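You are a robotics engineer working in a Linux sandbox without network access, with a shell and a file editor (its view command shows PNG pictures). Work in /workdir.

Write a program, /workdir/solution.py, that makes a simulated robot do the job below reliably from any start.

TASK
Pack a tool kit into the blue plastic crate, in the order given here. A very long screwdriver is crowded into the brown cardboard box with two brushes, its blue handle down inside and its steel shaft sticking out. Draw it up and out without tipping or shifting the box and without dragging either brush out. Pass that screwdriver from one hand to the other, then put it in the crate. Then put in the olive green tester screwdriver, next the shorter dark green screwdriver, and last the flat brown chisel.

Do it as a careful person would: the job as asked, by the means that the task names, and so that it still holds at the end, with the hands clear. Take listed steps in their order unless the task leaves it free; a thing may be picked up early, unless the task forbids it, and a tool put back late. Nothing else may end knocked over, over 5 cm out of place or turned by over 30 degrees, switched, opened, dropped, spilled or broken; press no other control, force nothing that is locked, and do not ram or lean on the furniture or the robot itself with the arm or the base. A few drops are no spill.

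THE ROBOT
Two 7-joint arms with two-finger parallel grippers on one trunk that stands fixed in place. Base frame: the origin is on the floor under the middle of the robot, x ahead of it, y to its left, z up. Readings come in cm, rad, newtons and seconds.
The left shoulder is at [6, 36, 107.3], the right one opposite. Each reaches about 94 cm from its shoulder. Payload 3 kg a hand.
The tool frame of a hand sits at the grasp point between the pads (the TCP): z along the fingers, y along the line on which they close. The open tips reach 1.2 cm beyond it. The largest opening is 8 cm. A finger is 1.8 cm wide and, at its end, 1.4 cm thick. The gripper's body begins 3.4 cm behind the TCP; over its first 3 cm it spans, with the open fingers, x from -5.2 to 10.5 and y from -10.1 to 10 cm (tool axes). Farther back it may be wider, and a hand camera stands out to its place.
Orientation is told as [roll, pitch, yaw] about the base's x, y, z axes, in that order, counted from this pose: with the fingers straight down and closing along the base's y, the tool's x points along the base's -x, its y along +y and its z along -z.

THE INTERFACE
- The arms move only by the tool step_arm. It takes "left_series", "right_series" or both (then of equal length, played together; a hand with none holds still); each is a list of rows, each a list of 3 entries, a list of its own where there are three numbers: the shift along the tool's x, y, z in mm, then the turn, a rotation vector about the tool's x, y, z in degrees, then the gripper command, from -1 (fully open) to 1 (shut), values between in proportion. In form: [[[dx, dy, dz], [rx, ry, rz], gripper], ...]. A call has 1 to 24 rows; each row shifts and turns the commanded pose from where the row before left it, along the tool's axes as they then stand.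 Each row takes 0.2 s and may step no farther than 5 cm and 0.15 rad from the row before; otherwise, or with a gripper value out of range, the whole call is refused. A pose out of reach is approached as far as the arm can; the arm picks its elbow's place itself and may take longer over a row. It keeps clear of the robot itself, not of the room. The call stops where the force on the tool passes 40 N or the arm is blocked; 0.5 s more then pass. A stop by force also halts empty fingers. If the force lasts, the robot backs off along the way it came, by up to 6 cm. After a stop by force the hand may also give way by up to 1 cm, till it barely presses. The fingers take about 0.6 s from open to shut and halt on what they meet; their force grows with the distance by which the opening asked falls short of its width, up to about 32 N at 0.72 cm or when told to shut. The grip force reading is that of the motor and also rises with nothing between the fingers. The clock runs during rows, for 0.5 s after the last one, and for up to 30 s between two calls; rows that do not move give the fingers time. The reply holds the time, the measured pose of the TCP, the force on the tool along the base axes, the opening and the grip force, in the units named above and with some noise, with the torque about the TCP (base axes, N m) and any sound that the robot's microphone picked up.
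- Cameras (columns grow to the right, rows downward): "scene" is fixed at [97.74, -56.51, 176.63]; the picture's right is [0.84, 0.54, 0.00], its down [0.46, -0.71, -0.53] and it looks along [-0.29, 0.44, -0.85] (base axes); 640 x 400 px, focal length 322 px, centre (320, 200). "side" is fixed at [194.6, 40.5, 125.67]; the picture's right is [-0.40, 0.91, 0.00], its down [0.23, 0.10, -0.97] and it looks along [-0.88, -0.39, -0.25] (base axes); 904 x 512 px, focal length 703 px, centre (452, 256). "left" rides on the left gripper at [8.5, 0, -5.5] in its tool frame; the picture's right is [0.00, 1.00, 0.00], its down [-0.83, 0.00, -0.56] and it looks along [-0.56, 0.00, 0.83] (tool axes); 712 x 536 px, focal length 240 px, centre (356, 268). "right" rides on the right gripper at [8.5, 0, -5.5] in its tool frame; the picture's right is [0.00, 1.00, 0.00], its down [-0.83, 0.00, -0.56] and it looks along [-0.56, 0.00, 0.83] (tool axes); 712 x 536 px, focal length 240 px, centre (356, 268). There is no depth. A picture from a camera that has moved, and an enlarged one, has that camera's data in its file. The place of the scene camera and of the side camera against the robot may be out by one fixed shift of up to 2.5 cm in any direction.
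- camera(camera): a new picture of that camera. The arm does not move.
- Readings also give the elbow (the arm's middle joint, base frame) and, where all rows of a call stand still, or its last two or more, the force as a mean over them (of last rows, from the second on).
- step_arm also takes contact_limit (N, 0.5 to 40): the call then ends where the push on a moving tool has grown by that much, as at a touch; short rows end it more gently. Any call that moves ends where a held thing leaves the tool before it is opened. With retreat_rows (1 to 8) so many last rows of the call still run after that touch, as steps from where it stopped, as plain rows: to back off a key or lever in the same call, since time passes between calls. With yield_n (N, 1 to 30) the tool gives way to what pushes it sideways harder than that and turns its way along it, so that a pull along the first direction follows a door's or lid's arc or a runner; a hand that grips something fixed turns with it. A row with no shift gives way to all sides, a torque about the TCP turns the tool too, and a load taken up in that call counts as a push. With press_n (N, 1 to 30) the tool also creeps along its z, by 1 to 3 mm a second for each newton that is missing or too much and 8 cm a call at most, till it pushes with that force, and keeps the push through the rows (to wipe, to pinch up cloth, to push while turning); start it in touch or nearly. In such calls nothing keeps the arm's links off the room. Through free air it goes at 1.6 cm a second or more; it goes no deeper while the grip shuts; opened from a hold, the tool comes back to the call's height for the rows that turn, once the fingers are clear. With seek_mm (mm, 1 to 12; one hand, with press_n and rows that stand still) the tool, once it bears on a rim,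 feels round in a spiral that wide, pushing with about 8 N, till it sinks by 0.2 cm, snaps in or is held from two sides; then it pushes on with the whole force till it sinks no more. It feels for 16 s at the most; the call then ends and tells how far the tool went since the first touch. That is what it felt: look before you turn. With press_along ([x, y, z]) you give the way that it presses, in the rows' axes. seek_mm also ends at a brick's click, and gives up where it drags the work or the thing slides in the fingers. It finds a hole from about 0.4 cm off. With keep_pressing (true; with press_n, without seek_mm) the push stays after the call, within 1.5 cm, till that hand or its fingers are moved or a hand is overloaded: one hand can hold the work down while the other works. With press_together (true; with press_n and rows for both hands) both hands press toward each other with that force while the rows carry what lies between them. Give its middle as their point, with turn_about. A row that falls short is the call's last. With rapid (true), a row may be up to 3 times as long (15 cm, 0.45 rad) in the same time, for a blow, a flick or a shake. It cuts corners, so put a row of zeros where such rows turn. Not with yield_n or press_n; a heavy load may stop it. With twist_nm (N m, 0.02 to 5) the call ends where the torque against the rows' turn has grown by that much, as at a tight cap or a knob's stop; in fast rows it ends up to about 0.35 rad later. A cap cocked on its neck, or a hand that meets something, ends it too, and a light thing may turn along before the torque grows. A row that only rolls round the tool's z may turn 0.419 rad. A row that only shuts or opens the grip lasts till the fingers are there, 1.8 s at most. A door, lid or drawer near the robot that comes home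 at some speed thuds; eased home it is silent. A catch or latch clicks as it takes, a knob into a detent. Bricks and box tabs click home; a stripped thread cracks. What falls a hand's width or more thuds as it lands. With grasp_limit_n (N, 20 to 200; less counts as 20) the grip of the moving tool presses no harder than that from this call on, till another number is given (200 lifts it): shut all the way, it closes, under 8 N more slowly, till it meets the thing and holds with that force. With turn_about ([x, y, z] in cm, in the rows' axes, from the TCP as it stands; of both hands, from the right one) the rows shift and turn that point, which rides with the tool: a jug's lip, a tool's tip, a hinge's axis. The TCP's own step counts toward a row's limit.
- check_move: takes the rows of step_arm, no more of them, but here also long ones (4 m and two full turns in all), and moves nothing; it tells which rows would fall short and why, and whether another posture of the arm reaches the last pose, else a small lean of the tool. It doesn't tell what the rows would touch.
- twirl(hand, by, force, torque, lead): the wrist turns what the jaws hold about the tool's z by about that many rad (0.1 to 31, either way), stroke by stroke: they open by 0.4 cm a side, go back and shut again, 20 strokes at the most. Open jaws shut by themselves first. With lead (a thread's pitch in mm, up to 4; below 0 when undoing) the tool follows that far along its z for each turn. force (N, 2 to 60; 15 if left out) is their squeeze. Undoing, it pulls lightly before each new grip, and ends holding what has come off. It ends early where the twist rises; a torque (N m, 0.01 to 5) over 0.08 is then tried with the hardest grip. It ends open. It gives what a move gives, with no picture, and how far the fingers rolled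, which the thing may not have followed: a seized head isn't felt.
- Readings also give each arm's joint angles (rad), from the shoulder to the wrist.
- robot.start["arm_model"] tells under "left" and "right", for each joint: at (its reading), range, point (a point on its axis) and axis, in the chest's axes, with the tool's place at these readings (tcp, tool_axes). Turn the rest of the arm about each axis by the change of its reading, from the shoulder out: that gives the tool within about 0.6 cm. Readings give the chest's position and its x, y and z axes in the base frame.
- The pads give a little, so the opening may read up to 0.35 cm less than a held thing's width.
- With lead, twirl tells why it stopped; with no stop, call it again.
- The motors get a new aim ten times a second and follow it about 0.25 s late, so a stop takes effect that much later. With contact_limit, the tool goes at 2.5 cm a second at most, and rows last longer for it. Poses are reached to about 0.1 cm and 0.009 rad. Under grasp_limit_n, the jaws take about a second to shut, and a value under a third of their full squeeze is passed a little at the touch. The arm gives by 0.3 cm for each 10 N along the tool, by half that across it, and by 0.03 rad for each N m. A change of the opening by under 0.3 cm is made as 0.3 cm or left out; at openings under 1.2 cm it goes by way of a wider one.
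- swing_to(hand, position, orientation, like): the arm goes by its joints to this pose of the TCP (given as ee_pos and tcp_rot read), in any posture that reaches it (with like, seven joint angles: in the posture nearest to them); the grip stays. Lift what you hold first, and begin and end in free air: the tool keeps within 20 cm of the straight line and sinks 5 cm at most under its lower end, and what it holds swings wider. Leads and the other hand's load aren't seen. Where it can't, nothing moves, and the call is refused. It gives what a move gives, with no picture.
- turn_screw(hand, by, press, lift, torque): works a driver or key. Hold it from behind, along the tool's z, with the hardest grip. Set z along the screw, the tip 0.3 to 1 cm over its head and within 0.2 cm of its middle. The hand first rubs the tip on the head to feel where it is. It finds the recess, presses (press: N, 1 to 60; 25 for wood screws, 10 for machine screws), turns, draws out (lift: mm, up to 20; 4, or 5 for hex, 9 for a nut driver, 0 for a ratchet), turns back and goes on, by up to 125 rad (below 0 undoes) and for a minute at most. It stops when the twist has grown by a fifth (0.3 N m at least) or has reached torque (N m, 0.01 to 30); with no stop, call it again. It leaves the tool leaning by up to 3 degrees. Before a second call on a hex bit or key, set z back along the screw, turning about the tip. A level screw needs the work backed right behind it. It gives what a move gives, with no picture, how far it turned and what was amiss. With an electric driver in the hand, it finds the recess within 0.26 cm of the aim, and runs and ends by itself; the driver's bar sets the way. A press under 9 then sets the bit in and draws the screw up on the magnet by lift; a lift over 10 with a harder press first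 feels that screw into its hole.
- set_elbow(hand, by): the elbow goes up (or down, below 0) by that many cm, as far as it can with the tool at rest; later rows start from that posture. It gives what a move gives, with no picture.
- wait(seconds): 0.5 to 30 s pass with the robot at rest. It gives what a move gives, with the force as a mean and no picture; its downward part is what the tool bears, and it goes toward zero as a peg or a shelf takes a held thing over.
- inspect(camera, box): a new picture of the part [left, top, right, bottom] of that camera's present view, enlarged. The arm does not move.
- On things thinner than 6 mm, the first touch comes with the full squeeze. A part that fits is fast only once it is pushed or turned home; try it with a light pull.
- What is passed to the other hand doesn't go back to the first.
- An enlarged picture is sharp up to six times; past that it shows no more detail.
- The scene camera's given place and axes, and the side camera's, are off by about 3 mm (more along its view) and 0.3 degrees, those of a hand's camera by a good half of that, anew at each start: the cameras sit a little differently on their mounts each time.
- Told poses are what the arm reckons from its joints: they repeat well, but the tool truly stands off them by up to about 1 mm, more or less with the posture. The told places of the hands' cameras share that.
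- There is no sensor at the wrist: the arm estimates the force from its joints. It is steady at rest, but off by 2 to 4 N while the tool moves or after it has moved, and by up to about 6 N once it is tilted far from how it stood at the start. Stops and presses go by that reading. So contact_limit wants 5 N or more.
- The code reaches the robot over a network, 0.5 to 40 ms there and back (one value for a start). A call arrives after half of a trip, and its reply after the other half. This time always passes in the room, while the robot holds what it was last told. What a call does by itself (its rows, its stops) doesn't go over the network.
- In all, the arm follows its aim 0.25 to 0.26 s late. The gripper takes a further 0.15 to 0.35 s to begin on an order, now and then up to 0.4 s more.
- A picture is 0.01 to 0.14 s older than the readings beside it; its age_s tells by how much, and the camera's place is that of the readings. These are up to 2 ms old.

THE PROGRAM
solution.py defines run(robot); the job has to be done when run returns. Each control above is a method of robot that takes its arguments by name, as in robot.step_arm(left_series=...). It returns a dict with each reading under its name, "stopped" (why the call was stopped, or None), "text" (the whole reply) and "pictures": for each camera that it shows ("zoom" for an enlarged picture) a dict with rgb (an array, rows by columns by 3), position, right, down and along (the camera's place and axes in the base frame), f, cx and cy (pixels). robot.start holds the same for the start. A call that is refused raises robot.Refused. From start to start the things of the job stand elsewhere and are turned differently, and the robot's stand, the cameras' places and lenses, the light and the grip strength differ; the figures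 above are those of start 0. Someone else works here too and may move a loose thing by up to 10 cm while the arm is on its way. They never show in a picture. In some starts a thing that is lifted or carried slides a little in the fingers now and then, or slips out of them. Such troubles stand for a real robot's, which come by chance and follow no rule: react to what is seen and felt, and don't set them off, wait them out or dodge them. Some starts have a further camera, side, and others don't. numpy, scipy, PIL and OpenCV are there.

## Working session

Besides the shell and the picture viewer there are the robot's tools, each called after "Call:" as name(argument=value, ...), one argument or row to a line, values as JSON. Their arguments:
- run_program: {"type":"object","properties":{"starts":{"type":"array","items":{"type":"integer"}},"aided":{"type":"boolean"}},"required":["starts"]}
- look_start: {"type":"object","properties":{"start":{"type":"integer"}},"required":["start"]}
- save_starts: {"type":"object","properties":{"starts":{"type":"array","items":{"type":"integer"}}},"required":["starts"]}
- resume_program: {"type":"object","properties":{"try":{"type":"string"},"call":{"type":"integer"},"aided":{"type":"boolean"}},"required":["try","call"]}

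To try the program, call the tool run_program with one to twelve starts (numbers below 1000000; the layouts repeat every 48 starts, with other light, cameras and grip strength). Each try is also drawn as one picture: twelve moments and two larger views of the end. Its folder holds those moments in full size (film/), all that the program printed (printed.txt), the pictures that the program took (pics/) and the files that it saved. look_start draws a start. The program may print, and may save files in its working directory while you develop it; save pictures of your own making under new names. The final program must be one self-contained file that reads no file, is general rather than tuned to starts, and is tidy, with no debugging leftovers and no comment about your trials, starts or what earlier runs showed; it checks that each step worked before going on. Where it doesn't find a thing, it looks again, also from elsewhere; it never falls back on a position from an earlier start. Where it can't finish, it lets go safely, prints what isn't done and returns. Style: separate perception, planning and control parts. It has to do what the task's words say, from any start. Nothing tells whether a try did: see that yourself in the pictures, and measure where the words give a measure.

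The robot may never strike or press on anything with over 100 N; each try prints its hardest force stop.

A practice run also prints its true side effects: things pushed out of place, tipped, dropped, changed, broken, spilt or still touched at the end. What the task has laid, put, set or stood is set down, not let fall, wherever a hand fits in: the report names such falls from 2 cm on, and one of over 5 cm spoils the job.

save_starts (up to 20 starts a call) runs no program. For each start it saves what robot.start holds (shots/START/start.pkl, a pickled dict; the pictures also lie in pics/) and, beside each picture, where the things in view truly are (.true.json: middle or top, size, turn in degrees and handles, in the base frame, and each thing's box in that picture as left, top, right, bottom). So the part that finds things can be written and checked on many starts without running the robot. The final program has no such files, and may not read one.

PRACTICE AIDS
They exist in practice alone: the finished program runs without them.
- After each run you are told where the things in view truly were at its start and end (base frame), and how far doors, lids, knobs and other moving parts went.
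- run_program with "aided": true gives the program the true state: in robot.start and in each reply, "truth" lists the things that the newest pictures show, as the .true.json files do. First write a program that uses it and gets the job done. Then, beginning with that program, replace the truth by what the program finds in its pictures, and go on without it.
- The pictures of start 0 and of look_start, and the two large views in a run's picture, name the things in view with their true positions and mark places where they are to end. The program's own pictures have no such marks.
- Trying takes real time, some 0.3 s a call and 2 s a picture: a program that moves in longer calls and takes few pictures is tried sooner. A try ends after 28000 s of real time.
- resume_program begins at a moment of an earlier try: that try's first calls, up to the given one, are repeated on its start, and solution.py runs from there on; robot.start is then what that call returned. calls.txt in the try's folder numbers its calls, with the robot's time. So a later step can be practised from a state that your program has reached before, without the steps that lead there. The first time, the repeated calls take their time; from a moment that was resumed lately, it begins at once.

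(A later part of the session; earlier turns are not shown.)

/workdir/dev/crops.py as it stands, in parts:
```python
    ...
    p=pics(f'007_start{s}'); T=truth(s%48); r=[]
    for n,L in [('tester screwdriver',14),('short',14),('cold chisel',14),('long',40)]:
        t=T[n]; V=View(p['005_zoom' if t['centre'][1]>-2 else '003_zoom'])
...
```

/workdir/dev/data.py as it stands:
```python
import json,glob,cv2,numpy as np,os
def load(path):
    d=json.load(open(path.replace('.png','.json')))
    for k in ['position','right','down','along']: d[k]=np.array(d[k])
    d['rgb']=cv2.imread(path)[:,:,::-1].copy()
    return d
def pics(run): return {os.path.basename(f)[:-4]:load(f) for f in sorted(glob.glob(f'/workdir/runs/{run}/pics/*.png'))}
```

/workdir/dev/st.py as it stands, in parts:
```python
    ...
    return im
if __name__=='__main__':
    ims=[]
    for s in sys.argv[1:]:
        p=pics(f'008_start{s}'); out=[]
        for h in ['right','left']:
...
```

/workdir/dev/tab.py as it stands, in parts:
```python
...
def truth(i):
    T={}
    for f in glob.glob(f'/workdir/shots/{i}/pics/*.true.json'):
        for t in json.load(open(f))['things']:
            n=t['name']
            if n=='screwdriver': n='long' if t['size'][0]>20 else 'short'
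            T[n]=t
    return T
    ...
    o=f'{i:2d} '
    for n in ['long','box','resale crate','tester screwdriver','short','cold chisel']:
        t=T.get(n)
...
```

View /workdir/dev/m1.png

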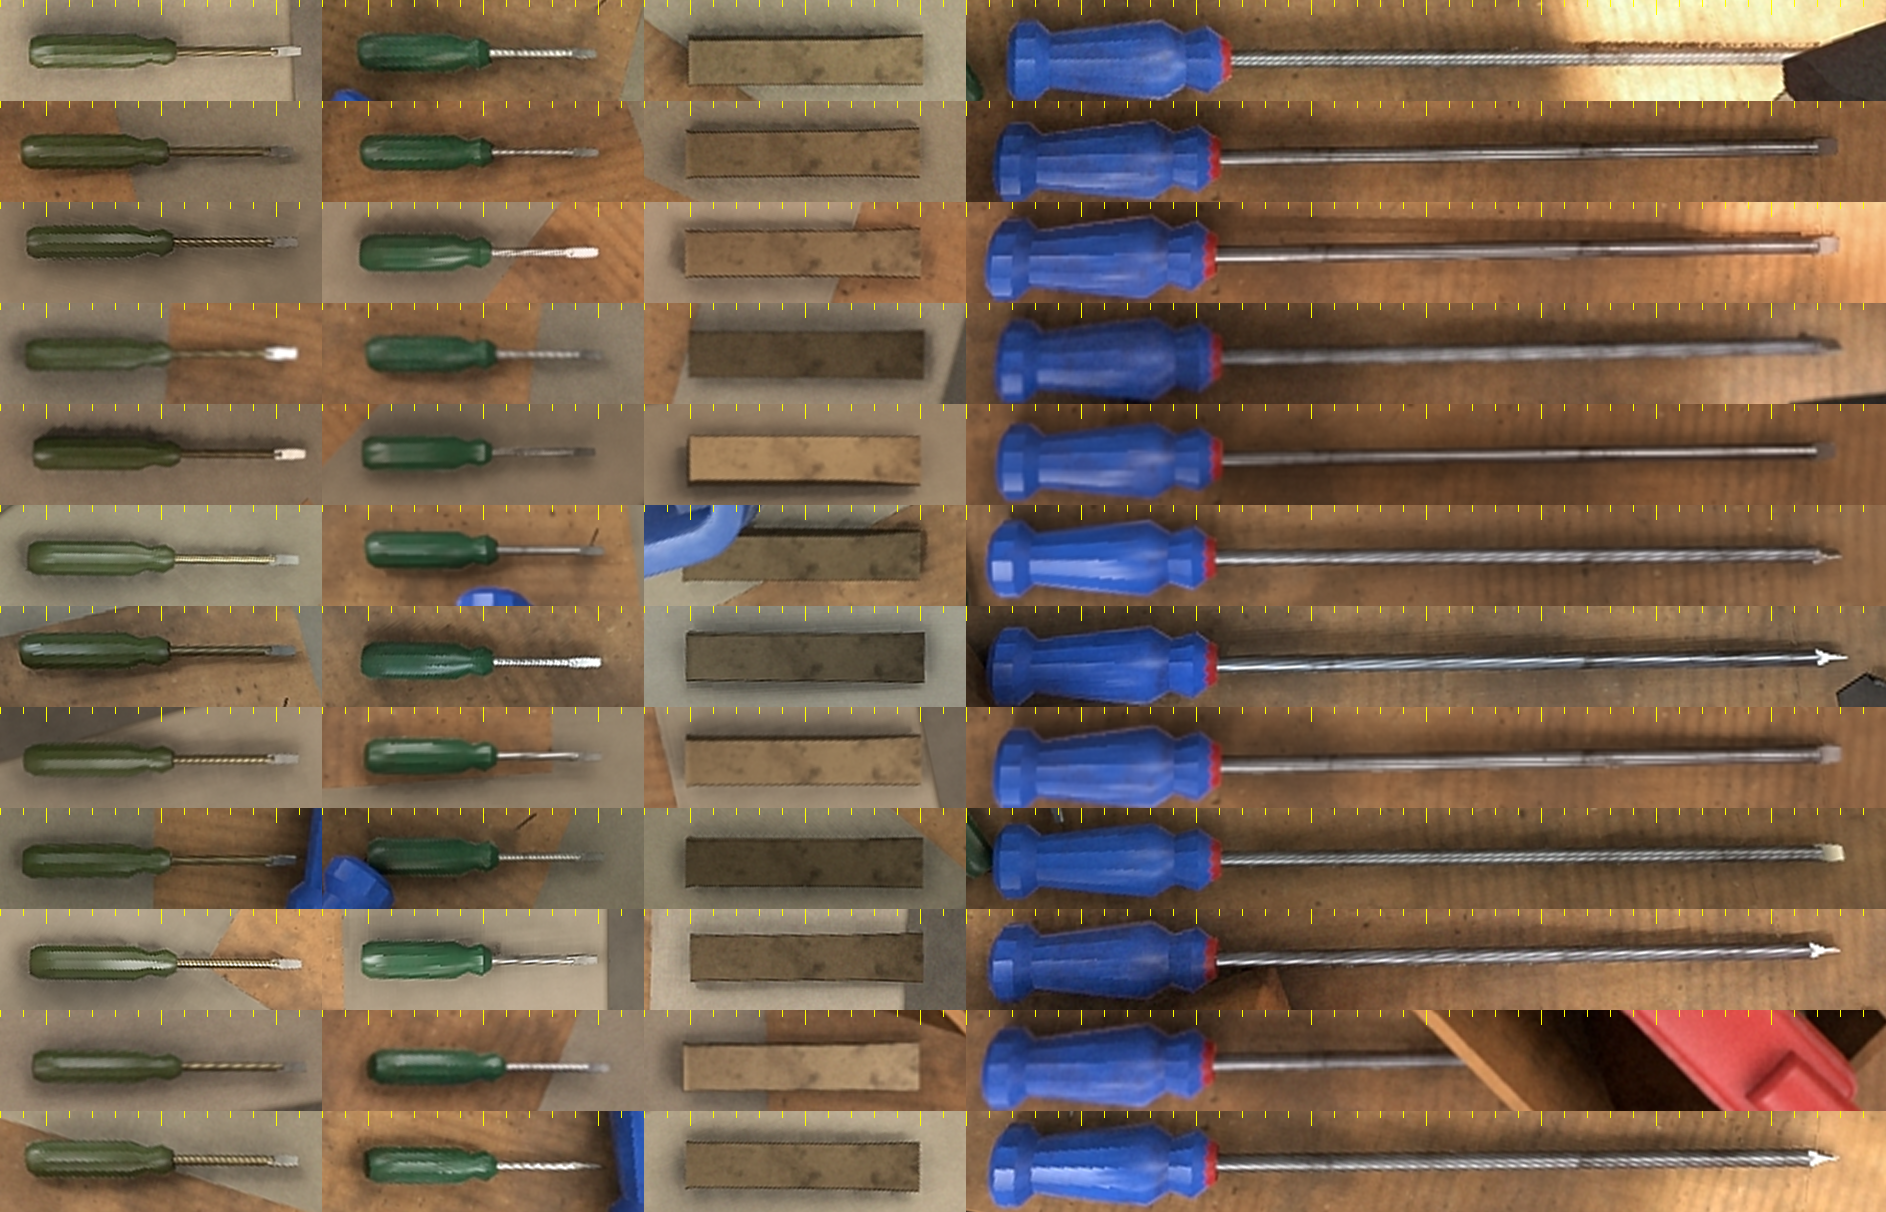

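```bash
mkdir -p /workdir/src && cd /workdir
cat > src/a_models.py <<'E'
"""Packs a tool kit into the blue crate with two arms.

Parts: geometry and models, perception, planning, control, and the job itself.
Lengths are in cm, angles in rad, poses are 4x4 matrices in the base frame.
"""
import itertools
from dataclasses import dataclass

import cv2
import numpy as np
from scipy import ndimage
from scipy.spatial.transform import Rotation

# =============================================================================
# Geometry and models
# =============================================================================

EX, EY, EZ = np.eye(3)
FINGERS_DOWN = np.diag([-1.0, 1.0, -1.0])
OTHER = {"left": "right", "right": "left"}
SIDE = {"left": 1.0, "right": -1.0}

CRATE_SIZE = np.array([40.0, 30.0, 17.0])
CRATE_WALL = 1.9
CRATE_FLOOR = 1.2
BOX_SIZE = np.array([17.0, 13.0, 15.0])

FULL_OPENING = 8.0
TIP_REACH = 1.2
PAD_HALF_WIDTH = 0.9


class Setback(Exception):
    """A step did not work; the job may look again and retry it."""


def unit(v):
    return v / np.maximum(np.linalg.norm(v, axis=-1, keepdims=True), 1e-9)


def wrap(angle):
    return (angle + np.pi) % (2 * np.pi) - np.pi


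def spin(axis, angle=1.0):
    """Rotation matrices about an axis, or from rotation vectors."""
    vec = np.asarray(axis, float) * np.asarray(angle, float)[..., None]
    return Rotation.from_rotvec(vec.reshape(-1, 3)).as_matrix().reshape(vec.shape + (3,))


def pose(rot=np.eye(3), pos=(0.0, 0.0, 0.0)):
    rot, pos = np.asarray(rot, float), np.asarray(pos, float)
    out = np.zeros(np.broadcast_shapes(rot.shape[:-2], pos.shape[:-1]) + (4, 4))
    out[..., :3, :3], out[..., :3, 3], out[..., 3, 3] = rot, pos, 1.0
    return out


def shifted(T, by):
    return pose(T[..., :3, :3], T[..., :3, 3] + by)


def inverse(T):
    return np.linalg.inv(T)


def carry(T, points):
    """Points (m, 3) of the frame(s) T, told in the outer frame."""
    return points @ np.swapaxes(T[..., :3, :3], -1, -2) + T[..., None, :3, 3]


def heading(T):
    return np.arctan2(T[..., 1, 0], T[..., 0, 0])


def gap(A, B):
    """Distance and angle between two poses."""
    turn = Rotation.from_matrix(A[:3, :3].T @ B[:3, :3]).magnitude()
    return np.linalg.norm(A[:3, 3] - B[:3, 3]), turn


def hand_pose(pos, yaw=0.0, pitch=0.0):
    return pose(spin(EZ, yaw) @ spin(EY, pitch) @ FINGERS_DOWN, pos)


def combinations(*axes):
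    """Every combination of the values, as one flat array for each axis."""
    return [g.ravel() for g in np.meshgrid(*axes, indexing="ij")]


def corners(low, high):
    return np.array(list(itertools.product(*zip(low, high))), float)


def chain(a, b, radius, step=None):
    """Balls (x, y, z, radius) that fill a rod from a to b."""
    a, b = np.asarray(a, float), np.asarray(b, float)
    count = int(np.ceil(np.linalg.norm(b - a) / (step or max(radius, 0.8)))) + 1
    return np.c_[np.linspace(a, b, count), np.full(count, radius)]


def finger_balls(opening):
    balls = []
    for side, x in itertools.product((-1, 1), (-0.3, 0.3)):
        y = opening / 2
        balls.append(chain((x, side * (y + 0.7), 0.5), (x, side * (y + 0.7), -0.6), 0.7))
        balls.append(chain((x, side * (y + 1.4), -1.5), (x, side * (y + 1.9), -3.0), 0.8))
    return np.vstack(balls)


def palm_balls():
    """The gripper's body, its camera and the flange, in the tool frame."""
    balls = [chain((0, -8, z), (0, 8, z), 2.3) for z in (-5.8, -8.2, -10.6)]
    balls += [chain((0, -4, z), (0, 4, z), 3.1) for z in (-6.7, -9.0)]
    for x in (-1.0, 1.0):
        balls.append(chain((x, -9, -4.6), (x, 9, -4.6), 1.2, 1.5))
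        for y in (-1.0, 1.0):
            balls.append(chain((x, 9.1 * y, -6.0), (x, 9.1 * y, -11.7), 1.2, 1.5))
        balls.append(chain((-4.2, x, -5.3), (-4.2, x, -7.6), 1.05))
    balls.append(chain((8.7, 0, -5.8), (8.8, 0, -6.4), 2.0))
    balls.append(chain((7.0, 0, -7.2), (3.0, 0, -9.2), 0.9, 1.5))
    balls.append(chain((0, -6.8, -13), (0, 6.8, -13), 2.7))
    balls.append(chain((0, 0, -13.2), (0, 0, -24), 4.7, 2.7))
    return np.vstack(balls)


PALM = palm_balls()


def hand_balls(opening):
    return np.vstack([finger_balls(opening), PALM])


def place_balls(T, balls):
    centres = carry(T, balls[:, :3])
    return np.concatenate([centres, np.broadcast_to(balls[:, 3:], centres.shape[:-1] + (1,))], -1)


@dataclass(frozen=True)
class Tool:
    """A tool of the kit. Its frame sits on its axis at the butt, x toward the tip."""
    name: str
    colour: str
    profile: tuple      # (distance from the butt, half width)
    handle: float       # length of the coloured part
    lying: float        # height of the butt's axis when the tool lies
    slope: float        # dip of the axis toward the tip when it lies
    balance: float      # distance of the centre of mass from the butt
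    grips: tuple        # distances from the butt at which it may be held
    flat: bool = False

    @property
    def length(self):
        return self.profile[-1][0]

    def radius(self, s):
        return np.interp(s, *zip(*self.profile))

    def balls(self):
        s = np.linspace(0, self.length, int(self.length / 0.9))
        r = np.full_like(s, self.lying) if self.flat else self.radius(s)
        s = np.clip(s, r, self.length - r)
        offsets = (-1, 1) if self.flat else (0,)
        return np.vstack([np.c_[s, k * (self.radius(s) - r), 0 * s, r] for k in offsets])

    def lying_at(self, middle, yaw, level):
        """The pose of the tool lying on a level with its middle over (x, y)."""
        rot = spin(EZ, yaw) @ spin(EY, self.slope)
        butt = np.asarray(middle)[..., :2] - rot[..., :2, 0] * self.length / 2
        return pose(rot, np.concatenate([butt, np.full_like(butt[..., :1], level + self.lying)], -1))

    def point(self, T, s=None):
        """The point of the axis at s from the butt; the middle if s is left out."""
        s = self.length / 2 if s is None else np.asarray(s)[..., None]
        return T[..., :3, 3] + T[..., :3, 0] * s


LONG = Tool("long screwdriver", "blue",
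            ((0, 1.05), (0.5, 1.52), (1.3, 1.52), (2.0, 1.15), (6.8, 1.55), (7.9, 1.05),
             (8.9, 1.2), (9.4, 0.95), (9.8, 0.7), (9.9, 0.33), (36.8, 0.33)),
            9.4, 1.72, 0.035, 11.0, (2.0, 3.5, 5.0, 6.5) + tuple(np.arange(11.5, 29.0, 1.5)))
TESTER = Tool("tester screwdriver", "olive",
              ((0, 0.42), (0.3, 0.68), (4.6, 0.7), (5.2, 0.46), (5.9, 0.56), (6.4, 0.3),
               (6.5, 0.18), (11.8, 0.18)), 6.4, 0.71, 0.0, 4.0, (1.5, 2.5, 3.5))
SHORT = Tool("short screwdriver", "green",
             ((0, 0.45), (0.3, 0.72), (4.0, 0.76), (4.6, 0.5), (5.2, 0.62), (5.6, 0.35),
              (5.7, 0.17), (10.2, 0.17)), 5.6, 0.76, 0.0, 3.3, (1.4, 2.2, 3.0))
CHISEL = Tool("chisel", "brown", ((0, 1.05), (10.2, 1.05)), 10.2, 0.55, 0.0, 5.1,
              (3.1, 4.1, 5.1, 6.1, 7.1), flat=True)
KIT = (LONG, TESTER, SHORT, CHISEL)


def block_distance(points, T, size):
    """Signed distance to a block that stands on the origin of T."""
    local = (points - T[:3, 3]) @ T[:3, :3]
    local[..., 2] -= size[2] / 2
    over = np.abs(local) - size / 2
    return np.linalg.norm(np.maximum(over, 0), axis=-1) + np.minimum(over.max(-1), 0)


def crate_distance(points, T):
    """Signed distance to the four walls of the crate."""
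    local = (points - T[:3, 3]) @ T[:3, :3]
    over = np.abs(local[..., :2]) - CRATE_SIZE[:2] / 2
    outer = np.linalg.norm(np.maximum(over, 0), axis=-1) + np.minimum(over.max(-1), 0)
    across = np.maximum(outer, -(over.max(-1) + CRATE_WALL))
    above = local[..., 2] - CRATE_SIZE[2]
    return np.hypot(np.maximum(across, 0), np.maximum(above, 0)) + np.minimum(np.maximum(across, above), 0)


def within(points, T, size, margin=0.0):
    """Whether points lie over the footprint of a block."""
    local = (points - T[:3, 3]) @ T[:3, :3]
    return (np.abs(local[..., :2]) < size[:2] / 2 + margin).all(-1)


class Room:
    """What is known of the bench and of the things on it."""
    CELL = 0.6

    def __init__(self, level, outline, crate, box, clutter, brush):
        self.level, self.outline, self.crate, self.box = level, outline, crate, box
        self.clutter, self.brush = clutter, brush
        self.tools = {}
        self.origin = np.array([*outline.min(0) - 5, level])
        shape = np.ceil(np.array([*np.ptp(outline, axis=0) + 10, 50]) / self.CELL).astype(int)
        free = np.ones(shape, bool)
        cells = np.round((clutter - self.origin) / self.CELL).astype(int)
        free[tuple(cells[((cells > 0) & (cells < shape - 1)).all(1)].T)] = False
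        self.field = np.full(shape, 99, np.float32)
        if not free.all():
            self.field[:] = ndimage.distance_transform_edt(free, self.CELL)

    def distance(self, points):
        """Distance to the crate's walls, the box and the clutter."""
        cells = np.round((points - self.origin) / self.CELL).astype(int)
        cells = np.clip(cells, 0, np.array(self.field.shape) - 1)
        out = np.minimum(self.field[cells[..., 0], cells[..., 1], cells[..., 2]],
                         crate_distance(points, self.crate))
        if self.box is not None:
            out = np.minimum(out, block_distance(points, self.box, BOX_SIZE))
        return out

    def in_crate(self, points):
        return within(points, self.crate, CRATE_SIZE, -CRATE_WALL / 2)

    def floor(self, points):
        """Height of the surface under the points."""
        return self.level + CRATE_FLOOR * self.in_crate(points)

    def inland(self, points):
        """How far the points lie inside the bench's edge."""
        edges = unit(np.roll(self.outline, -1, 0) - self.outline)
        normals = np.c_[-edges[:, 1], edges[:, 0]]
        return (points[..., :2] @ normals.T - (self.outline * normals).sum(1)).min(-1)
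E
cat > src/b_perception.py <<'E'


# =============================================================================
# Perception
# =============================================================================

def ramp(x, low, high):
    return np.clip((x - low) / (high - low), 0, 1)


def sample(image, pixels):
    """Bilinear values of an image at pixels (..., 2)."""
    grid = pixels.reshape(pixels.shape[0], -1, 2).astype(np.float32)
    values = cv2.remap(image, grid, None, cv2.INTER_LINEAR, borderMode=cv2.BORDER_CONSTANT)
    return values.reshape(pixels.shape[:-1] + image.shape[2:])


def colour_match(log_rgb, name):
    """How well logarithmic RGB values (..., 3) fit a colour, from 0 to 1."""
    gr = log_rgb[..., 1] - log_rgb[..., 0]
    gb = log_rgb[..., 1] - log_rgb[..., 2]
    if name == "blue":
        return ramp(-gb, 0.1, 0.3) * ramp(gr - gb, 0.2, 0.45)
    if name == "red":
        return ramp(-gr, 0.45, 0.7) * ramp(-gb, -0.35, -0.2)
    if name == "green":
        return ramp(gr, 0.22, 0.42) * ramp(gb, 0.05, 0.2)
    if name == "olive":
        return ramp(gr + 0.5 * gb, 0.1, 0.24) * ramp(gb, 0.15, 0.3) * ramp(-gr, -0.42, -0.25)
    return ramp(gb, 0.08, 0.2) * ramp(-gr, -0.06, 0.04) * ramp(gr, -0.55, -0.42)


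class View:
    """A picture with its camera, and a mask of the pixels that the robot does not hide."""

    def __init__(self, picture):
        self.rgb = np.asarray(picture["rgb"])
        self.eye = np.asarray(picture["position"], float)
        self.focal = float(picture["f"])
        lens = [[self.focal, 0, picture["cx"] - 0.5], [0, self.focal, picture["cy"] - 0.5], [0, 0, 1]]
        self.matrix = np.array(lens) @ np.array([picture[k] for k in ("right", "down", "along")])
        self.size = self.rgb.shape[1::-1]
        self.log = np.log(cv2.GaussianBlur(self.rgb.astype(np.float32), (0, 0), 0.7) + 12)
        self.clear = np.ones(self.rgb.shape[:2], np.float32)

    def project(self, points):
        p = (points - self.eye) @ self.matrix.T
        return p[..., :2] / np.maximum(p[..., 2:], 0.05)

    def depth(self, points):
        return (points - self.eye) @ self.matrix[2]

    def homography(self, z):
        """Maps (x, y) on the level z to pixels."""
        return self.matrix @ np.array([[1, 0, -self.eye[0]], [0, 1, -self.eye[1]], [0, 0, z - self.eye[2]]])

    def blank_solid(self, mask, points):
        """Clears from a mask what the convex solid with these corners covers."""
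        a, b = (points[k] for k in np.triu_indices(len(points), 1))
        da, db = self.depth(a) - 0.5, self.depth(b) - 0.5
        cut = da * db < 0
        crossings = a[cut] + (b - a)[cut] * (da[cut] / (da - db)[cut])[:, None]
        ahead = np.vstack([points[self.depth(points) >= 0.5], crossings])
        if len(ahead) > 2:
            pixels = np.clip(self.project(ahead), -2e4, 2e4).astype(np.int32)
            cv2.fillConvexPoly(mask, cv2.convexHull(pixels), 0)

    def blank_balls(self, mask, balls):
        balls = balls[self.depth(balls[:, :3]) > balls[:, 3]]
        rays = balls[:, :3] - self.eye
        depths = self.depth(balls[:, :3])
        radii = self.focal * balls[:, 3] * np.linalg.norm(rays, axis=1) / depths ** 2
        for (u, v), radius in zip(self.project(balls[:, :3]), radii):
            if abs(u) < 4000 and abs(v) < 4000 and radius < 1500:
                cv2.circle(mask, (int(u), int(v)), int(radius) + 1, 0, -1)

    def blank_hand(self, tcp, opening):
        """Masks the hand that carries this camera."""
        self.blank_solid(self.clear, carry(tcp, corners((-2.2, -10.2, -6), (2.2, 10.2, -3.4))))
        for side in (-1, 1):
            y = opening / 2
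            pad = corners((-1.05, y - 0.15, -0.7), (1.05, y + 1.55, 1.3))
            root = corners((-1.2, y + 0.9, -3.6), (1.2, y + 2.8, -2.2))
            for solid in (pad, np.vstack([pad[::2], root])):
                self.blank_solid(self.clear, carry(tcp, solid * (1, side, 1)))

    def open_to_bench(self, room):
        """The mask of pixels in which neither robot, walls, box nor clutter hide the bench."""
        mask = self.clear.copy()
        high = CRATE_SIZE * (0.5, 0.5, 1)
        for axis, side in itertools.product((0, 1), (-1, 1)):
            low = -high * (1, 1, 0)
            low[axis] = high[axis] - CRATE_WALL
            self.blank_solid(mask, carry(room.crate, corners(low, high) * (side, side, 1)))
        if room.box is not None:
            high = BOX_SIZE * (0.5, 0.5, 1)
            self.blank_solid(mask, carry(room.box, corners(-high * (1, 1, 0), high)))
        points = room.clutter[::1 + len(room.clutter) // 6000]
        self.blank_balls(mask, np.c_[points, np.full(len(points), 0.5)])
        return mask


class Chart:
    """A grid of square cells on a level; rows run along y, columns along x."""

    def __init__(self, low, high, cell):
        self.low, self.cell = np.asarray(low, float), cell
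        self.size = tuple(np.ceil((np.asarray(high) - low) / cell).astype(int))

    def warp(self, view, image, z):
        to_level = [[self.cell, 0, self.low[0]], [0, self.cell, self.low[1]], [0, 0, 1]]
        out = cv2.warpPerspective(image, view.homography(z) @ to_level, self.size,
                                  flags=cv2.INTER_LINEAR | cv2.WARP_INVERSE_MAP)
        out[view.depth(self.points(z)) < 1] = 0
        return out

    def points(self, z):
        rows, columns = np.indices(self.size[::-1])
        return np.dstack([self.place(np.dstack([columns, rows])), np.full(rows.shape, z)])

    def place(self, cells):
        return self.low + np.asarray(cells) * self.cell

    def count(self, points):
        cells = np.round((points[:, :2] - self.low) / self.cell).astype(int)
        cells = cells[((cells >= 0) & (cells < self.size)).all(1)]
        counts = np.zeros(self.size[::-1], np.float32)
        np.add.at(counts, (cells[:, 1], cells[:, 0]), 1)
        return counts

    def mean_over(self, image, offsets):
        """For each cell, the mean of an image at the given (x, y) offsets from it."""
        reach = int(np.abs(offsets).max() / self.cell) + 2
        kernel = Chart((-reach * self.cell,) * 2, ((reach + 0.5) * self.cell,) * 2, self.cell).count(offsets)
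        return cv2.filter2D(image, -1, kernel / kernel.sum(), borderType=cv2.BORDER_CONSTANT)


def rectangle_sides(length, width, yaw, step=0.2):
    """Points along the two long and the two short sides of a rectangle."""
    rot = spin(EZ, yaw)[:2, :2]
    along, across = (np.arange(step / 2, d, step) - d / 2 for d in (length, width))
    sides = [np.c_[along, np.full_like(along, k * width / 2)] for k in (-1, 1)]
    sides += [np.c_[np.full_like(across, k * length / 2), across] for k in (-1, 1)]
    return [side @ rot.T for side in sides]


# ---- depth ------------------------------------------------------------------

def stereo_cloud(centre, around, planes=96):
    """Points and their colours, from a view and four views shifted crosswise round it."""
    def detail(view):
        return view.log - cv2.GaussianBlur(view.log, (0, 0), 4)

    def window(image):
        return cv2.blur(cv2.transform(image, np.ones((1, 3), np.float32)), (7, 7))

    nearness = np.linspace(1 / (centre.eye[2] + 30), 1 / 15, planes)
    own = detail(centre)
    own_power = window(own * own) + 3e-4
    layers = [np.dstack([detail(view), view.clear]) for view in around]
    agreement = np.empty((planes,) + centre.clear.shape, np.float16)
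    for k, z in enumerate(centre.eye[2] - 1 / nearness):
        scores = []
        for view, layer in zip(around, layers):
            moved = cv2.warpPerspective(layer, view.homography(z) @ inverse(centre.homography(z)),
                                        centre.size, flags=cv2.INTER_LINEAR | cv2.WARP_INVERSE_MAP)
            seen = cv2.cvtColor(moved, cv2.COLOR_RGBA2RGB)
            score = 2 * window(own * seen) / (own_power + window(seen * seen))
            scores.append(np.where(moved[..., 3] > 0.99, score, -1))
        agreement[k] = (np.maximum(scores[0], scores[2]) + np.maximum(scores[1], scores[3])) / 2
    peak = np.clip(agreement.argmax(0), 1, planes - 2)
    below, best, above = (np.take_along_axis(agreement, peak[None] + d, 0)[0].astype(float) for d in (-1, 0, 1))
    plane = peak + np.clip(0.5 * (below - above) / np.minimum(below - 2 * best + above, -1e-6), -0.5, 0.5)
    rival = np.full(best.shape, -1.0)
    for k in range(planes):
        rival = np.maximum(rival, np.where(np.abs(peak - k) > 3, agreement[k], -1))
    sure = (best > 0.65) & (best - rival > 0.12) & (peak < planes - 2) & (centre.clear > 0)
    patches = np.where(sure, plane * 16, -16).astype(np.int16)
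    cv2.filterSpeckles(patches, -16, 60, 12)
    v, u = np.nonzero(patches > 0)
    rays = np.c_[u, v, np.ones(len(u))] @ inverse(centre.matrix).T
    drop = 1 / np.interp(plane[v, u], np.arange(planes), nearness)
    downward = rays[:, 2] < -0.25 * np.linalg.norm(rays, axis=1)
    points = centre.eye + rays * (drop / np.maximum(-rays[:, 2], 1e-3))[:, None]
    return points[downward], centre.log[v, u][downward]


def find_bench(points):
    """The bench's level and its outline, counter-clockwise."""
    counts, edges = np.histogram(points[:, 2], np.arange(40, 105, 0.5))
    level = edges[ndimage.uniform_filter1d(counts, 3).argmax()]
    for _ in range(3):
        level = np.median(points[np.abs(points[:, 2] - level) < 1.2, 2])
    chart = Chart((20, -80), (125, 80), 1.0)
    filled = chart.count(points[np.abs(points[:, 2] - level) < 1.0]) > 3
    labels, _ = ndimage.label(ndimage.binary_dilation(filled, iterations=2))
    filled &= np.bincount(labels[filled], minlength=labels.max() + 1)[labels] > 60
    if filled.sum() < 200:
        raise Setback("the bench was not found")
    cells = np.argwhere(filled)[:, ::-1].astype(np.int32)
    return level, chart.place(cv2.convexHull(cells, clockwise=False)[:, 0])


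def find_rim(points, length, width):
    """Middle, yaw and covered share of the rectangle that runs best through the points."""
    chart = Chart((30, -70), (135, 75), 0.25)
    filled = np.minimum(cv2.GaussianBlur(np.minimum(chart.count(points), 2), (0, 0), 1.3), 0.8) / 0.8
    best = (-1.0, None, None)
    for yaw in np.radians(np.arange(0, 180, 1.5)):
        score = chart.mean_over(filled, np.vstack(rectangle_sides(length, width, yaw)))
        score -= 0.5 * chart.mean_over(filled, np.vstack(rectangle_sides(length + 3, width + 3, yaw)))
        _, top, _, cell = cv2.minMaxLoc(score)
        if top > best[0]:
            best = (top, chart.place(cell), yaw)
    return best


def find_clutter(points, level, crate, box):
    """Points that fill all else that stands on the bench or reaches over it."""
    points = points[(points[:, 2] > level + 2.8) & (points[:, 2] < level + 45)]
    points = points[block_distance(points, crate, CRATE_SIZE) > 2.0]
    if box is not None:
        points = points[block_distance(points, box, BOX_SIZE) > 1.3]
    cells, counts = np.unique(np.round(points / Room.CELL).astype(int), axis=0, return_counts=True)
    cells = cells[counts > 1]
    if not len(cells):
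        return np.empty((0, 3))
    index = tuple(((cells - cells.min(0)) // 2).T)
    grid = np.zeros(np.max(index, axis=1) + 1, bool)
    grid[index] = True
    group = ndimage.label(grid, np.ones((3, 3, 3)))[0][index]
    points = cells[np.bincount(group)[group] > 12] * Room.CELL
    overhanging = points[:, 2] > level + BOX_SIZE[2] - 3
    bottom = np.where(overhanging, points[:, 2] - 1.8, level)
    columns = [points[points[:, 2] - d >= bottom] - d * EZ for d in np.arange(0, BOX_SIZE[2], Room.CELL)]
    return np.unique(np.round(np.vstack(columns), 2), axis=0)


def build_room(points, colours, views):
    """The room's model from a stereo cloud and the views that it came from."""
    level, outline = find_bench(points)
    height = points[:, 2] - level
    blue = colour_match(colours, "blue") > 0.5
    rim = blue & (np.abs(height - CRATE_SIZE[2] + 1) < 2.5)
    share, middle, yaw = find_rim(points[rim], *CRATE_SIZE[:2] - CRATE_WALL)
    if share < 0.25:
        raise Setback("the crate was not found")
    crate = pose(spin(EZ, yaw), (*middle, level))
    crate, share = fit_crate(views, crate)
    if share < 0.5:
        raise Setback("the crate's outline does not fit")
    loose = ~(blue & within(points, crate, CRATE_SIZE, 4.0))
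    rim = loose & ~blue & (np.abs(height - BOX_SIZE[2] + 0.4) < 1.2)
    share, middle, yaw = find_rim(points[rim], *BOX_SIZE[:2] - 0.6)
    box, brush = None, np.empty((0, 3))
    if share > 0.3:
        box = pose(spin(EZ, yaw), (*middle, level))
        red = (colour_match(colours, "red") > 0.5) & (height > BOX_SIZE[2] - 2)
        brush = points[red & within(points, box, BOX_SIZE * (1, 0.5, 1) + (28, 0, 0))]
    return Room(level, outline, crate, box, find_clutter(points[loose], level, crate, box), brush)


# ---- outline fitting --------------------------------------------------------

STEPS = 41


def edge_profiles(view, mask, points, normals, tinted, colour, reach):
    """How much each outline point looks like an edge at each shift along its normal.

    Returns these values and whether the point is in view."""
    pixel = np.linalg.norm(points - view.eye, axis=1)[:, None] / view.focal
    half = np.maximum(np.maximum(0.9 * pixel, reach / 14), 0.05)
    tangents = unit(np.cross(normals, points - view.eye))[:, None]
    shifts = np.linspace(-reach, reach, STEPS)

    def look(across, along=0.0):
        places = points[:, None] + normals[:, None] * (shifts + across)[..., None] + tangents * along
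        return sample(view.log, view.project(places))

    def contrast(difference):
        return np.linalg.norm(difference, axis=-1) + 1.5 * np.std(difference, axis=-1)

    aside = half[..., None]
    a, b, c, d = look(-half, -aside), look(-half, aside), look(half, -aside), look(half, aside)
    step = np.maximum(contrast(a + b - c - d) - contrast(a - b + c - d), 0) / 2
    edge = step / (step + 0.2)
    if colour != "brown":
        tint = colour_match(look(-1.5 * half), colour) - colour_match(look(1.5 * half), colour)
        edge = np.where(tinted[:, None], (edge + np.maximum(tint, 0)) / 2, edge)
    clear = sample(mask, view.project(points[:, None] + normals[:, None] * shifts[:, None])) > 0.99
    seen = clear[:, STEPS // 2] & (view.depth(points) > 1)
    return edge * clear, seen


def fit_outline(views, masks, outline, colour, T, pivot, freedoms, reaches):
    """Moves the pose T within its freedoms till its outline lies on the pictures' edges.

    A freedom is a shift and a turn about the pivot, sized to the range that is searched.
    Returns the pose and, for each view, the outline's parts, weights, matches and visibility."""
    freedoms = np.asarray(freedoms, float)
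    trials = np.random.default_rng(0).normal(0, 0.45, (1500, len(freedoms)))
    for reach in reaches:
        scale = reach / reaches[0]
        tables, slopes = [], []
        for view, mask in zip(views, masks):
            points, normals, weights, tinted, _ = outline(T, view.eye)
            edge, seen = edge_profiles(view, mask, points, normals, tinted, colour, reach)
            tables.append((edge * weights[:, None])[seen])
            slopes.append((np.c_[normals, np.cross(points - pivot, normals)] @ freedoms.T)[seen])
        table, slope = np.vstack(tables), np.vstack(slopes) * scale / reach * (STEPS // 2)
        table[:, [0, -1]] = 0
        best = np.zeros(len(freedoms))
        for spread in (1.0, 0.35, 0.12):
            tried = np.vstack([best, best + trials * spread])
            index = np.clip(np.rint(tried @ slope.T).astype(int) + STEPS // 2, 0, STEPS - 1)
            total = table[np.arange(len(table)), index].sum(1)
            best = tried[np.argmax(total - 0.01 * total.max() * (tried ** 2).sum(1))]
        move = best * scale @ freedoms
        T = pose(spin(move[3:]), pivot + move[:3]) @ shifted(T, -pivot)
        pivot = pivot + move[:3]
    report = []
    for view, mask in zip(views, masks):
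        points, normals, weights, tinted, parts = outline(T, view.eye)
        edge, seen = edge_profiles(view, mask, points, normals, tinted, colour, 0.5)
        report.append((parts, weights, edge[:, STEPS // 2 - 6:STEPS // 2 + 7].max(1), seen))
    return T, report


def level_freedoms(T, along, across, turn):
    forward = spin(EZ, heading(T))
    return [np.r_[forward[:, 0] * along, 0, 0, 0], np.r_[forward[:, 1] * across, 0, 0, 0],
            np.r_[0, 0, 0, EZ * turn]]


def crate_outline(T, eye):
    """The crate's outer edges as they stand against the bench: the rim's, or the foot's."""
    local_eye = (eye - T[:3, 3]) @ T[:3, :3]
    points, normals = [], []
    for axis, side in itertools.product((0, 1), (-1, 1)):
        outward, along = np.eye(3)[axis] * side, np.eye(3)[1 - axis]
        half = CRATE_SIZE[axis] / 2
        lean = (local_eye @ outward - half) / (local_eye[2] - CRATE_SIZE[2])
        middle = outward * half + EZ * (CRATE_SIZE[2] - 0.4) if lean < 0.04 else outward * (half - 0.5) + 0.4 * EZ
        line = middle + np.linspace(-1, 1, 20)[:, None] * along * (CRATE_SIZE[1 - axis] / 2 - 3.5)
        across = unit(np.cross(along, line - local_eye))
        points.append(line)
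        normals.append(across * np.sign(across @ outward)[:, None])
    points, normals = carry(T, np.vstack(points)), np.vstack(normals) @ T[:3, :3].T
    return points, normals, np.ones(80), np.ones(80, bool), np.repeat(np.arange(4), 20)


def fit_crate(views, T, reach=2.0):
    """The crate's pose near T, and the share of its outline in view that fits."""
    masks = [view.clear for view in views]
    T, report = fit_outline(views, masks, crate_outline, "blue", T, T[:3, 3],
                            level_freedoms(T, reach, reach, reach / 25), (reach, reach / 2, 0.6))
    parts, _, match, seen = (np.concatenate(column) for column in zip(*report))
    shares = [np.mean(match[seen & (parts // 2 == axis)] > 0.5)
              for axis in (0, 1) if np.sum(seen & (parts // 2 == axis)) > 5]
    return T, min(shares) if len(shares) == 2 else np.nan


def tool_outline(tool):
    """A function that gives a tool's outline as seen from an eye. Parts: two sides, ends, shaft."""
    s = np.linspace(0.4, tool.handle - 0.3, 22)
    if not tool.flat:
        s = np.r_[s, np.linspace(tool.handle + 0.8, tool.length - 0.6, 10 + int(tool.length / 3))]
    widening = (tool.radius(s + 0.2) - tool.radius(s - 0.2)) / 0.4
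    on_handle = s < tool.handle

    def outline(T, eye):
        axis = T[:3, 0]
        lift = T[:3, 2] * tool.lying * tool.flat
        centres = tool.point(T, np.r_[s, 0, tool.handle]) + lift
        rays = unit(centres - eye)
        across = unit(np.cross(axis, rays))
        ahead = np.cross(rays, across)
        spoke = T[:3, 1] * np.sign(across @ T[:3, 1])[:, None] if tool.flat else across
        points, normals, parts = [], [], []
        for part, side in enumerate((-1, 1)):
            points.append(centres[:-2] + side * spoke[:-2] * tool.radius(s)[:, None])
            normals.append(unit(side * across[:-2] - ahead[:-2] * widening[:, None]))
            parts.append(np.where(on_handle, part, 3))
        for k, side, at in ((-2, -1, 0.0), (-1, 1, tool.handle)):
            radius = tool.radius(at)
            bulge = 0 if tool.flat else radius * abs(rays[k] @ axis)
            points.append(centres[k] + side * ahead[k] * bulge + np.linspace(-0.6, 0.6, 4)[:, None] * spoke[k] * radius)
            normals.append(np.tile(side * ahead[k], (4, 1)))
            parts.append(np.full(4, 2))
        parts = np.concatenate(parts)
        return np.vstack(points), np.vstack(normals), np.where(parts == 2, 1.5, 1.0), parts < 3, parts

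    return outline


@dataclass
class Sighting:
    pose: np.ndarray
    score: float      # how well the outline in view fits
    shown: float      # the largest share of the outline that one view shows


def fit_tool(views, masks, tool, T, freedoms, reaches, pivot=None):
    pivot = tool.point(T, tool.handle / 2) if pivot is None else pivot
    T, report = fit_outline(views, masks, tool_outline(tool), tool.colour, T, pivot, freedoms, reaches)
    parts, _, match, seen = (np.concatenate(column) for column in zip(*report))
    means = [match[seen & (parts == k)].mean() for k in range(4) if np.sum(seen & (parts == k)) > 2]
    if not means:
        return Sighting(T, 0.0, 0.0)
    spine = tool.point(T, np.linspace(0.1, 0.9, 12) * tool.handle)
    tint = np.concatenate([colour_match(sample(view.log, view.project(spine)), tool.colour)
                           [sample(mask, view.project(spine)) > 0.99] for view, mask in zip(views, masks)])
    tint = ramp(tint.mean(), 0.1, 0.5) if len(tint) > 2 else 1.0
    return Sighting(T, tint * (np.mean(means) + min(means)) / 2, max(row[3].mean() for row in report))


# ---- finding the tools ------------------------------------------------------

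def handle_guesses(tool, view, mask, chart, z):
    """Middles and headings of the tool, from patches of its handle's colour."""
    patch = chart.warp(view, colour_match(view.log, tool.colour) * mask, z) > 0.5
    patch = cv2.morphologyEx(patch.astype(np.uint8), cv2.MORPH_CLOSE, np.ones((3, 3)))
    patch = cv2.morphologyEx(patch, cv2.MORPH_OPEN, np.ones((3, 3)))
    count, labels, stats, _ = cv2.connectedComponentsWithStats(patch)
    share = stats[:, cv2.CC_STAT_AREA] * chart.cell ** 2 / (tool.handle * 2 * tool.radius(tool.handle / 2))
    fitting = [k for k in range(1, count) if 0.25 < share[k] < 2.5]
    for k in sorted(fitting, key=lambda k: abs(np.log(share[k])))[:3]:
        points = chart.place(np.argwhere(labels == k)[:, ::-1])
        axis = np.linalg.eigh(np.cov(points.T))[1][:, 1]
        for way in (axis, -axis):
            yield points.mean(0) + way * (tool.length - tool.handle) / 2, np.arctan2(way[1], way[0])


def bar_guesses(tool, view, mask, chart, z):
    """Middles and headings of the tool, from rectangles of edges of its size."""
    image = cv2.GaussianBlur(chart.warp(view, view.log, z), (0, 0), 0.7)
    clear = cv2.erode(chart.warp(view, mask, z), np.ones((5, 5))) > 0.99
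    gx, gy = (cv2.Sobel(image, -1, *order) / 4 * clear[..., None] for order in ((1, 0), (0, 1)))
    best, best_yaw = np.zeros(clear.shape, np.float32), np.zeros(clear.shape)
    for yaw in np.radians(np.arange(0, 180, 3)):
        along = np.linalg.norm(gx * np.cos(yaw) + gy * np.sin(yaw), axis=2).astype(np.float32)
        across = np.linalg.norm(gy * np.cos(yaw) - gx * np.sin(yaw), axis=2).astype(np.float32)
        steps = (np.maximum(across - along, 0), np.maximum(along - across, 0))
        lengthwise, crosswise = (cv2.dilate(step / (step + 0.15), np.ones((2, 2))) for step in steps)
        sides = rectangle_sides(tool.length, 2 * tool.radius(0), yaw)
        score = np.minimum(*(chart.mean_over(lengthwise, side) for side in sides[:2]))
        score += 0.5 * chart.mean_over(crosswise, np.vstack(sides[2:]))
        best_yaw[score > best] = yaw
        best = np.maximum(best, score)
    for _ in range(3):
        _, top, _, cell = cv2.minMaxLoc(best)
        if top > 0.2:
            yield chart.place(cell), best_yaw[cell[::-1]]
        cv2.circle(best, cell, int(3 / chart.cell), 0, -1)


def find_tool(views, room, tool, near=None):
    """The best sighting of a tool that lies on the bench or in the crate, or None."""
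    masks = [view.open_to_bench(room) for view in views]
    low, high = room.outline.min(0) - 5, room.outline.max(0)
    if near is not None:
        span = tool.length / 2 + 13
        low, high = np.maximum(low, near[:2] - span), np.minimum(high, near[:2] + span)
    chart = Chart(low, high, 0.2)
    guesses = []
    for view, mask in zip(views, masks):
        guess = bar_guesses if tool.flat else handle_guesses
        for middle, yaw in guess(tool, view, mask, chart, room.level + tool.lying * (1 + tool.flat)):
            if all(np.linalg.norm(middle - m) > 0.7 or abs(wrap(yaw - y)) > 0.1 for m, y in guesses):
                guesses.append((middle, yaw))
    sightings = []
    for middle, yaw in guesses:
        T = tool.lying_at(middle, yaw, room.floor(np.r_[middle, 0]))
        if room.inland(middle) > -2:
            sightings.append(fit_lying(views, masks, tool, T))
    sightings = [s for s in sightings if s.shown > 0.4 and s.score > 0.0]
    return sorted(sightings, key=lambda s: -s.score)


def fit_lying(views, masks, tool, T):
    return fit_tool(views, masks, tool, T, level_freedoms(T, 1.6, 1.0, 2.5 / tool.length), (1.6, 0.8, 0.4))
E
cat > dev/build.py <<'E'
import glob,sys
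parts=sorted(glob.glob('/workdir/src/*.py'))
src=''.join(open(p).read() for p in parts)
open('/workdir/dev/core.py','w').write(src)
extra=''.join('\n\n'+open('/workdir/dev/'+a).read() for a in sys.argv[1:])
open('/workdir/solution.py','w').write(src+extra)
print(len(src.splitlines()),'lines')
E
cat > dev/t_perc.py <<'E'
import sys,time,pickle,os
sys.path.insert(0,'/workdir/dev')
from core import *
import core
from data import pics; from tab import truth
CAM=np.array([8.5,0,-5.5]); CAX=np.array([[0,1,0],[-0.8274,0,-0.5616],[-0.5616,0,0.8274]])
def mk(p,opening=8):
    v=View(p); R=np.array([p['right'],p['down'],p['along']]).T@CAX
    v.blank_hand(pose(R,v.eye-R@CAM),opening); return v
NAMES={LONG:'long',TESTER:'tester screwdriver',SHORT:'short',CHISEL:'cold chisel'}
def err(T,t,mod=180):
    c=t.get('centre',t.get('top')); return np.round(T[:2,3]-c[:2],2),round((np.degrees(heading(T))-t['yaw']+mod/2)%mod-mod/2,1)
def report(views,room,T):
    for tool in KIT:
        t0=time.time(); S=find_tool(views,room,tool); t=T[NAMES[tool]]
        if not S: print('  ',tool.name,'NONE'); continue
        s=S[0]; P=pose(s.pose[:3,:3],tool.point(s.pose))
        rivals=[x.score for x in S if np.linalg.norm(tool.point(x.pose)-P[:3,3])>1.5]
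        print('  ',tool.name[:6],*err(P,t,180 if tool.flat else 360),'score %.2f shown %.2f rival %.2f n %d  %.1fs'%(s.score,s.shown,max(rivals,default=0),len(S),time.time()-t0))
if __name__=='__main__':
  for s in sys.argv[1:]:
    p=pics(f'008_start{s}'); T=truth(int(s)%48); fn=f'/workdir/dev/cloud{s}.pkl'
    V={h:[mk(v) for k,v in p.items() if k.endswith(h) and not k.startswith('000')] for h in ['right','left']}
    if not os.path.exists(fn):
        t0=time.time(); C=[stereo_cloud(v[4],v[:4]) for v in V.values()]; print('stereo',time.time()-t0)
        pickle.dump(C,open(fn,'wb'))
    C=pickle.load(open(fn,'rb')); t0=time.time()
    room=build_room(np.vstack([c[0] for c in C]),np.vstack([c[1] for c in C]),V['left'][::2]+V['right'][4:])
    print(s,'level %.2f'%room.level,'crate',*err(room.crate,T['resale crate']),'box',*err(room.box,T['box']),len(room.clutter),len(room.brush),'edge',room.outline[:,0].min(),'%.1fs'%(time.time()-t0),fit_crate(V['left'][4:],room.crate)[1])
    pickle.dump(room,open(f'/workdir/dev/room{s}.pkl','wb'))
    report([mk(v) for k,v in p.items() if k.endswith('zoom')],room,T)
E
python3 dev/build.py && python3 dev/t_perc.py 162 164 170 180 181 150
```

```text
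736 lines
stereo 15.558109283447266
162 level 75.32 crate [-0.4  -0.15] 0.0 box [-0.5  0.1] 0.5 18653 1772 edge 52.0 9.3s 0.96875
   long s [ 5.94 60.74] -104.1 score 0.23 shown 0.78 rival 0.21 n 3  0.2s
   tester [ 0.23 -0.07] -0.6 score 0.54 shown 1.00 rival 0.27 n 6  0.4s
   short screwdriver NONE
   chisel [0.07 0.06] 0.5 score 0.66 shown 1.00 rival 0.44 n 3  9.5s
stereo 15.992473363876343
164 level 74.96 crate [-0.29  0.54] -0.6 box [0.05 0.75] 2.5 30408 2633 edge 42.0 10.1s 0.725
   long s [-0.2  -2.49] -0.8 score 0.20 shown 0.95 rival 0.16 n 6  0.4s
   tester [0.28 0.37] 1.0 score 0.49 shown 1.00 rival 0.41 n 6  0.4s
   short  [0.28 0.15] 2.5 score 0.42 shown 1.00 rival 0.23 n 2  0.2s
   chisel [0.53 0.55] 0.3 score 0.70 shown 1.00 rival 0.33 n 6  9.8s
stereo 14.759330749511719
170 level 74.88 crate [0.3  0.25] 0.1 box [-0.25 -0.2 ] -1.5 22945 2670 edge 42.0 9.5s 0.9117647058823529
   long s [-0.04  0.38] -0.2 score 0.58 shown 0.92 rival 0.30 n 4  0.3s
   tester [0.22 0.01] 0.7 score 0.23 shown 1.00 rival 0.17 n 2  0.2s
   short screwdriver NONE
   chisel [-0.08 -0.28] -0.2 score 0.67 shown 1.00 rival 0.34 n 3  9.1s
stereo 12.634514570236206
180 level 74.54 crate [ 0.12 -0.02] 0.1 box [-0.25  0.25] -2.0 20959 2601 edge 46.0 9.7s 1.0
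   long s [ 0.16 -0.46] -0.4 score 0.45 shown 0.67 rival 0.22 n 2  0.2s
   tester [-0.2   0.29] 1.0 score 0.51 shown 1.00 rival 0.50 n 4  0.3s
   short  [ 0.18 -0.1 ] 0.0 score 0.33 shown 1.00 rival 0.19 n 2  0.2s
   chisel [0.04 0.12] -1.0 score 0.69 shown 1.00 rival 0.37 n 6  9.8s
stereo 12.984350681304932
181 level 74.92 crate [-0.17 -0.17] -0.0 box [-0.3   0.45] 1.5 20091 5375 edge 49.0 10.3s 0.5405405405405406
   long s [-0.46  0.57] -3.9 score 0.59 shown 0.59 rival 0.24 n 6  0.4s
   tester [16.43 10.42] -29.2 score 0.37 shown 1.00 rival 0.29 n 6  0.4s
   short screwdriver NONE
   chisel [-0.39  0.07] 0.9 score 0.59 shown 1.00 rival 0.44 n 6  10.0s
stereo 14.79002332687378
150 level 74.59 crate [-0.11  0.24] 0.4 box [-0.5  0.1] 1.5 14857 480 edge 52.0 10.0s 0.925
   long s [0.1  0.32] -0.3 score 0.67 shown 0.73 rival 0.12 n 2  0.2s
   tester [  5.55 -24.21] -115.8 score 0.20 shown 1.00 rival 0.10 n 6  0.4s
   short screwdriver NONE
   chisel [-0.02  0.03] 1.0 score 0.52 shown 1.00 rival 0.27 n 3  9.1s
```

```bash
cd /workdir && cat > dev/t_col.py <<'E'
import sys,glob,os
sys.path.insert(0,'/workdir/dev')
from t_perc import *
D={}
def add(k,v): D.setdefault(k,[]).append(v)
def gg(l): return np.array([l[...,1]-l[...,0],l[...,1]-l[...,2],l[...,1]]).T
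for run in sorted(glob.glob('/workdir/runs/00[78]_*')):
    s=int(run.split('start')[1]); T=truth(s%48); p=pics(os.path.basename(run))
    for k,q in p.items():
        if not k.endswith('zoom'): continue
        v=mk(q)
        low=v.log[::4,::4][v.clear[::4,::4]>0]; g=gg(low)
        sel=(g[:,1]>-0.1)&(g[:,0]>-0.25)&(g[:,1]<0.35)
        ref=np.median(g[sel],0); add('ref',ref)
        for tool in KIT:
            t=T[NAMES[tool]]; P=tool.lying_at(np.array(t['centre'][:2]),np.radians(t['yaw']),75.)
            px=v.project(tool.point(P,np.linspace(.15,.7,12)*tool.handle))
            if (sample(v.clear,px)<0.99).any(): continue
            c=np.median(gg(sample(v.log,px)),0); add(tool.name,c); add(tool.name+' rel',c-ref)
        sel=(g[:,0]<ref[0]-0.15)&(g[:,0]>-0.7)&(g[:,1]>0.2)
        if sel.sum()>500: add('mat',np.median(g[sel],0)); add('mat rel',np.median(g[sel],0)-ref)
        sel=(g[:,1]<-0.2)
        if sel.sum()>2000: add('crate',np.median(g[sel],0)); add('crate rel',np.median(g[sel],0)-ref)
for k,v in sorted(D.items()):
    v=np.array(v); print('%-24s'%k,len(v),*['%s %s'%(n,np.round(np.percentile(v[:,i],[0,10,50,90,100]),2)) for i,n in enumerate(['gr','gb','g'])])
E
python3 dev/t_col.py
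```

```text
chisel                   25 gr [-0.26 -0.23 -0.18 -0.14 -0.1 ] gb [0.23 0.25 0.29 0.33 0.34] g [4.24 4.34 4.72 4.9  5.24]
chisel rel               25 gr [-0.13 -0.1  -0.08 -0.07  0.07] gb [0.01 0.11 0.13 0.14 0.17] g [-0.67 -0.5  -0.12  0.09  0.29]
crate                    16 gr [0.09 0.09 0.14 0.18 0.19] gb [-0.38 -0.37 -0.32 -0.28 -0.27] g [4.54 4.59 4.74 4.94 5.11]
crate rel                16 gr [0.2  0.21 0.24 0.26 0.27] gb [-0.54 -0.52 -0.48 -0.45 -0.43] g [-0.44 -0.28 -0.08  0.15  0.19]
long screwdriver         35 gr [0.09 0.19 0.31 0.38 0.55] gb [-0.65 -0.59 -0.55 -0.44 -0.34] g [4.36 4.44 4.58 4.89 5.05]
long screwdriver rel     35 gr [0.25 0.3  0.4  0.48 0.69] gb [-0.88 -0.75 -0.7  -0.61 -0.54] g [-0.55 -0.45 -0.25 -0.    0.11]
mat                      36 gr [-0.36 -0.34 -0.3  -0.25 -0.23] gb [0.3  0.33 0.35 0.39 0.45] g [4.38 4.65 4.77 4.96 5.  ]
mat rel                  36 gr [-0.2  -0.2  -0.19 -0.19 -0.18] gb [0.17 0.18 0.19 0.2  0.22] g [-0.49 -0.21 -0.05  0.04  0.17]
ref                      36 gr [-0.17 -0.14 -0.1  -0.06 -0.04] gb [0.12 0.14 0.16 0.2  0.22] g [4.59 4.73 4.87 4.98 5.15]
short screwdriver        36 gr [0.1  0.15 0.28 0.37 0.42] gb [0.1  0.17 0.25 0.33 0.4 ] g [3.92 4.44 4.64 4.93 5.07]
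short screwdriver rel    36 gr [0.2  0.25 0.39 0.47 0.53] gb [-0.06  0.01  0.09  0.15  0.21] g [-0.83 -0.44 -0.17  0.09  0.24]
tester screwdriver       33 gr [-0.02  0.    0.04  0.08  0.12] gb [0.13 0.17 0.31 0.45 0.51] g [4.05 4.33 4.61 4.81 5.03]
tester screwdriver rel   33 gr [0.1  0.12 0.14 0.16 0.27] gb [-0.03  0.01  0.15  0.3   0.32] g [-0.69 -0.57 -0.23 -0.06  0.16]
```

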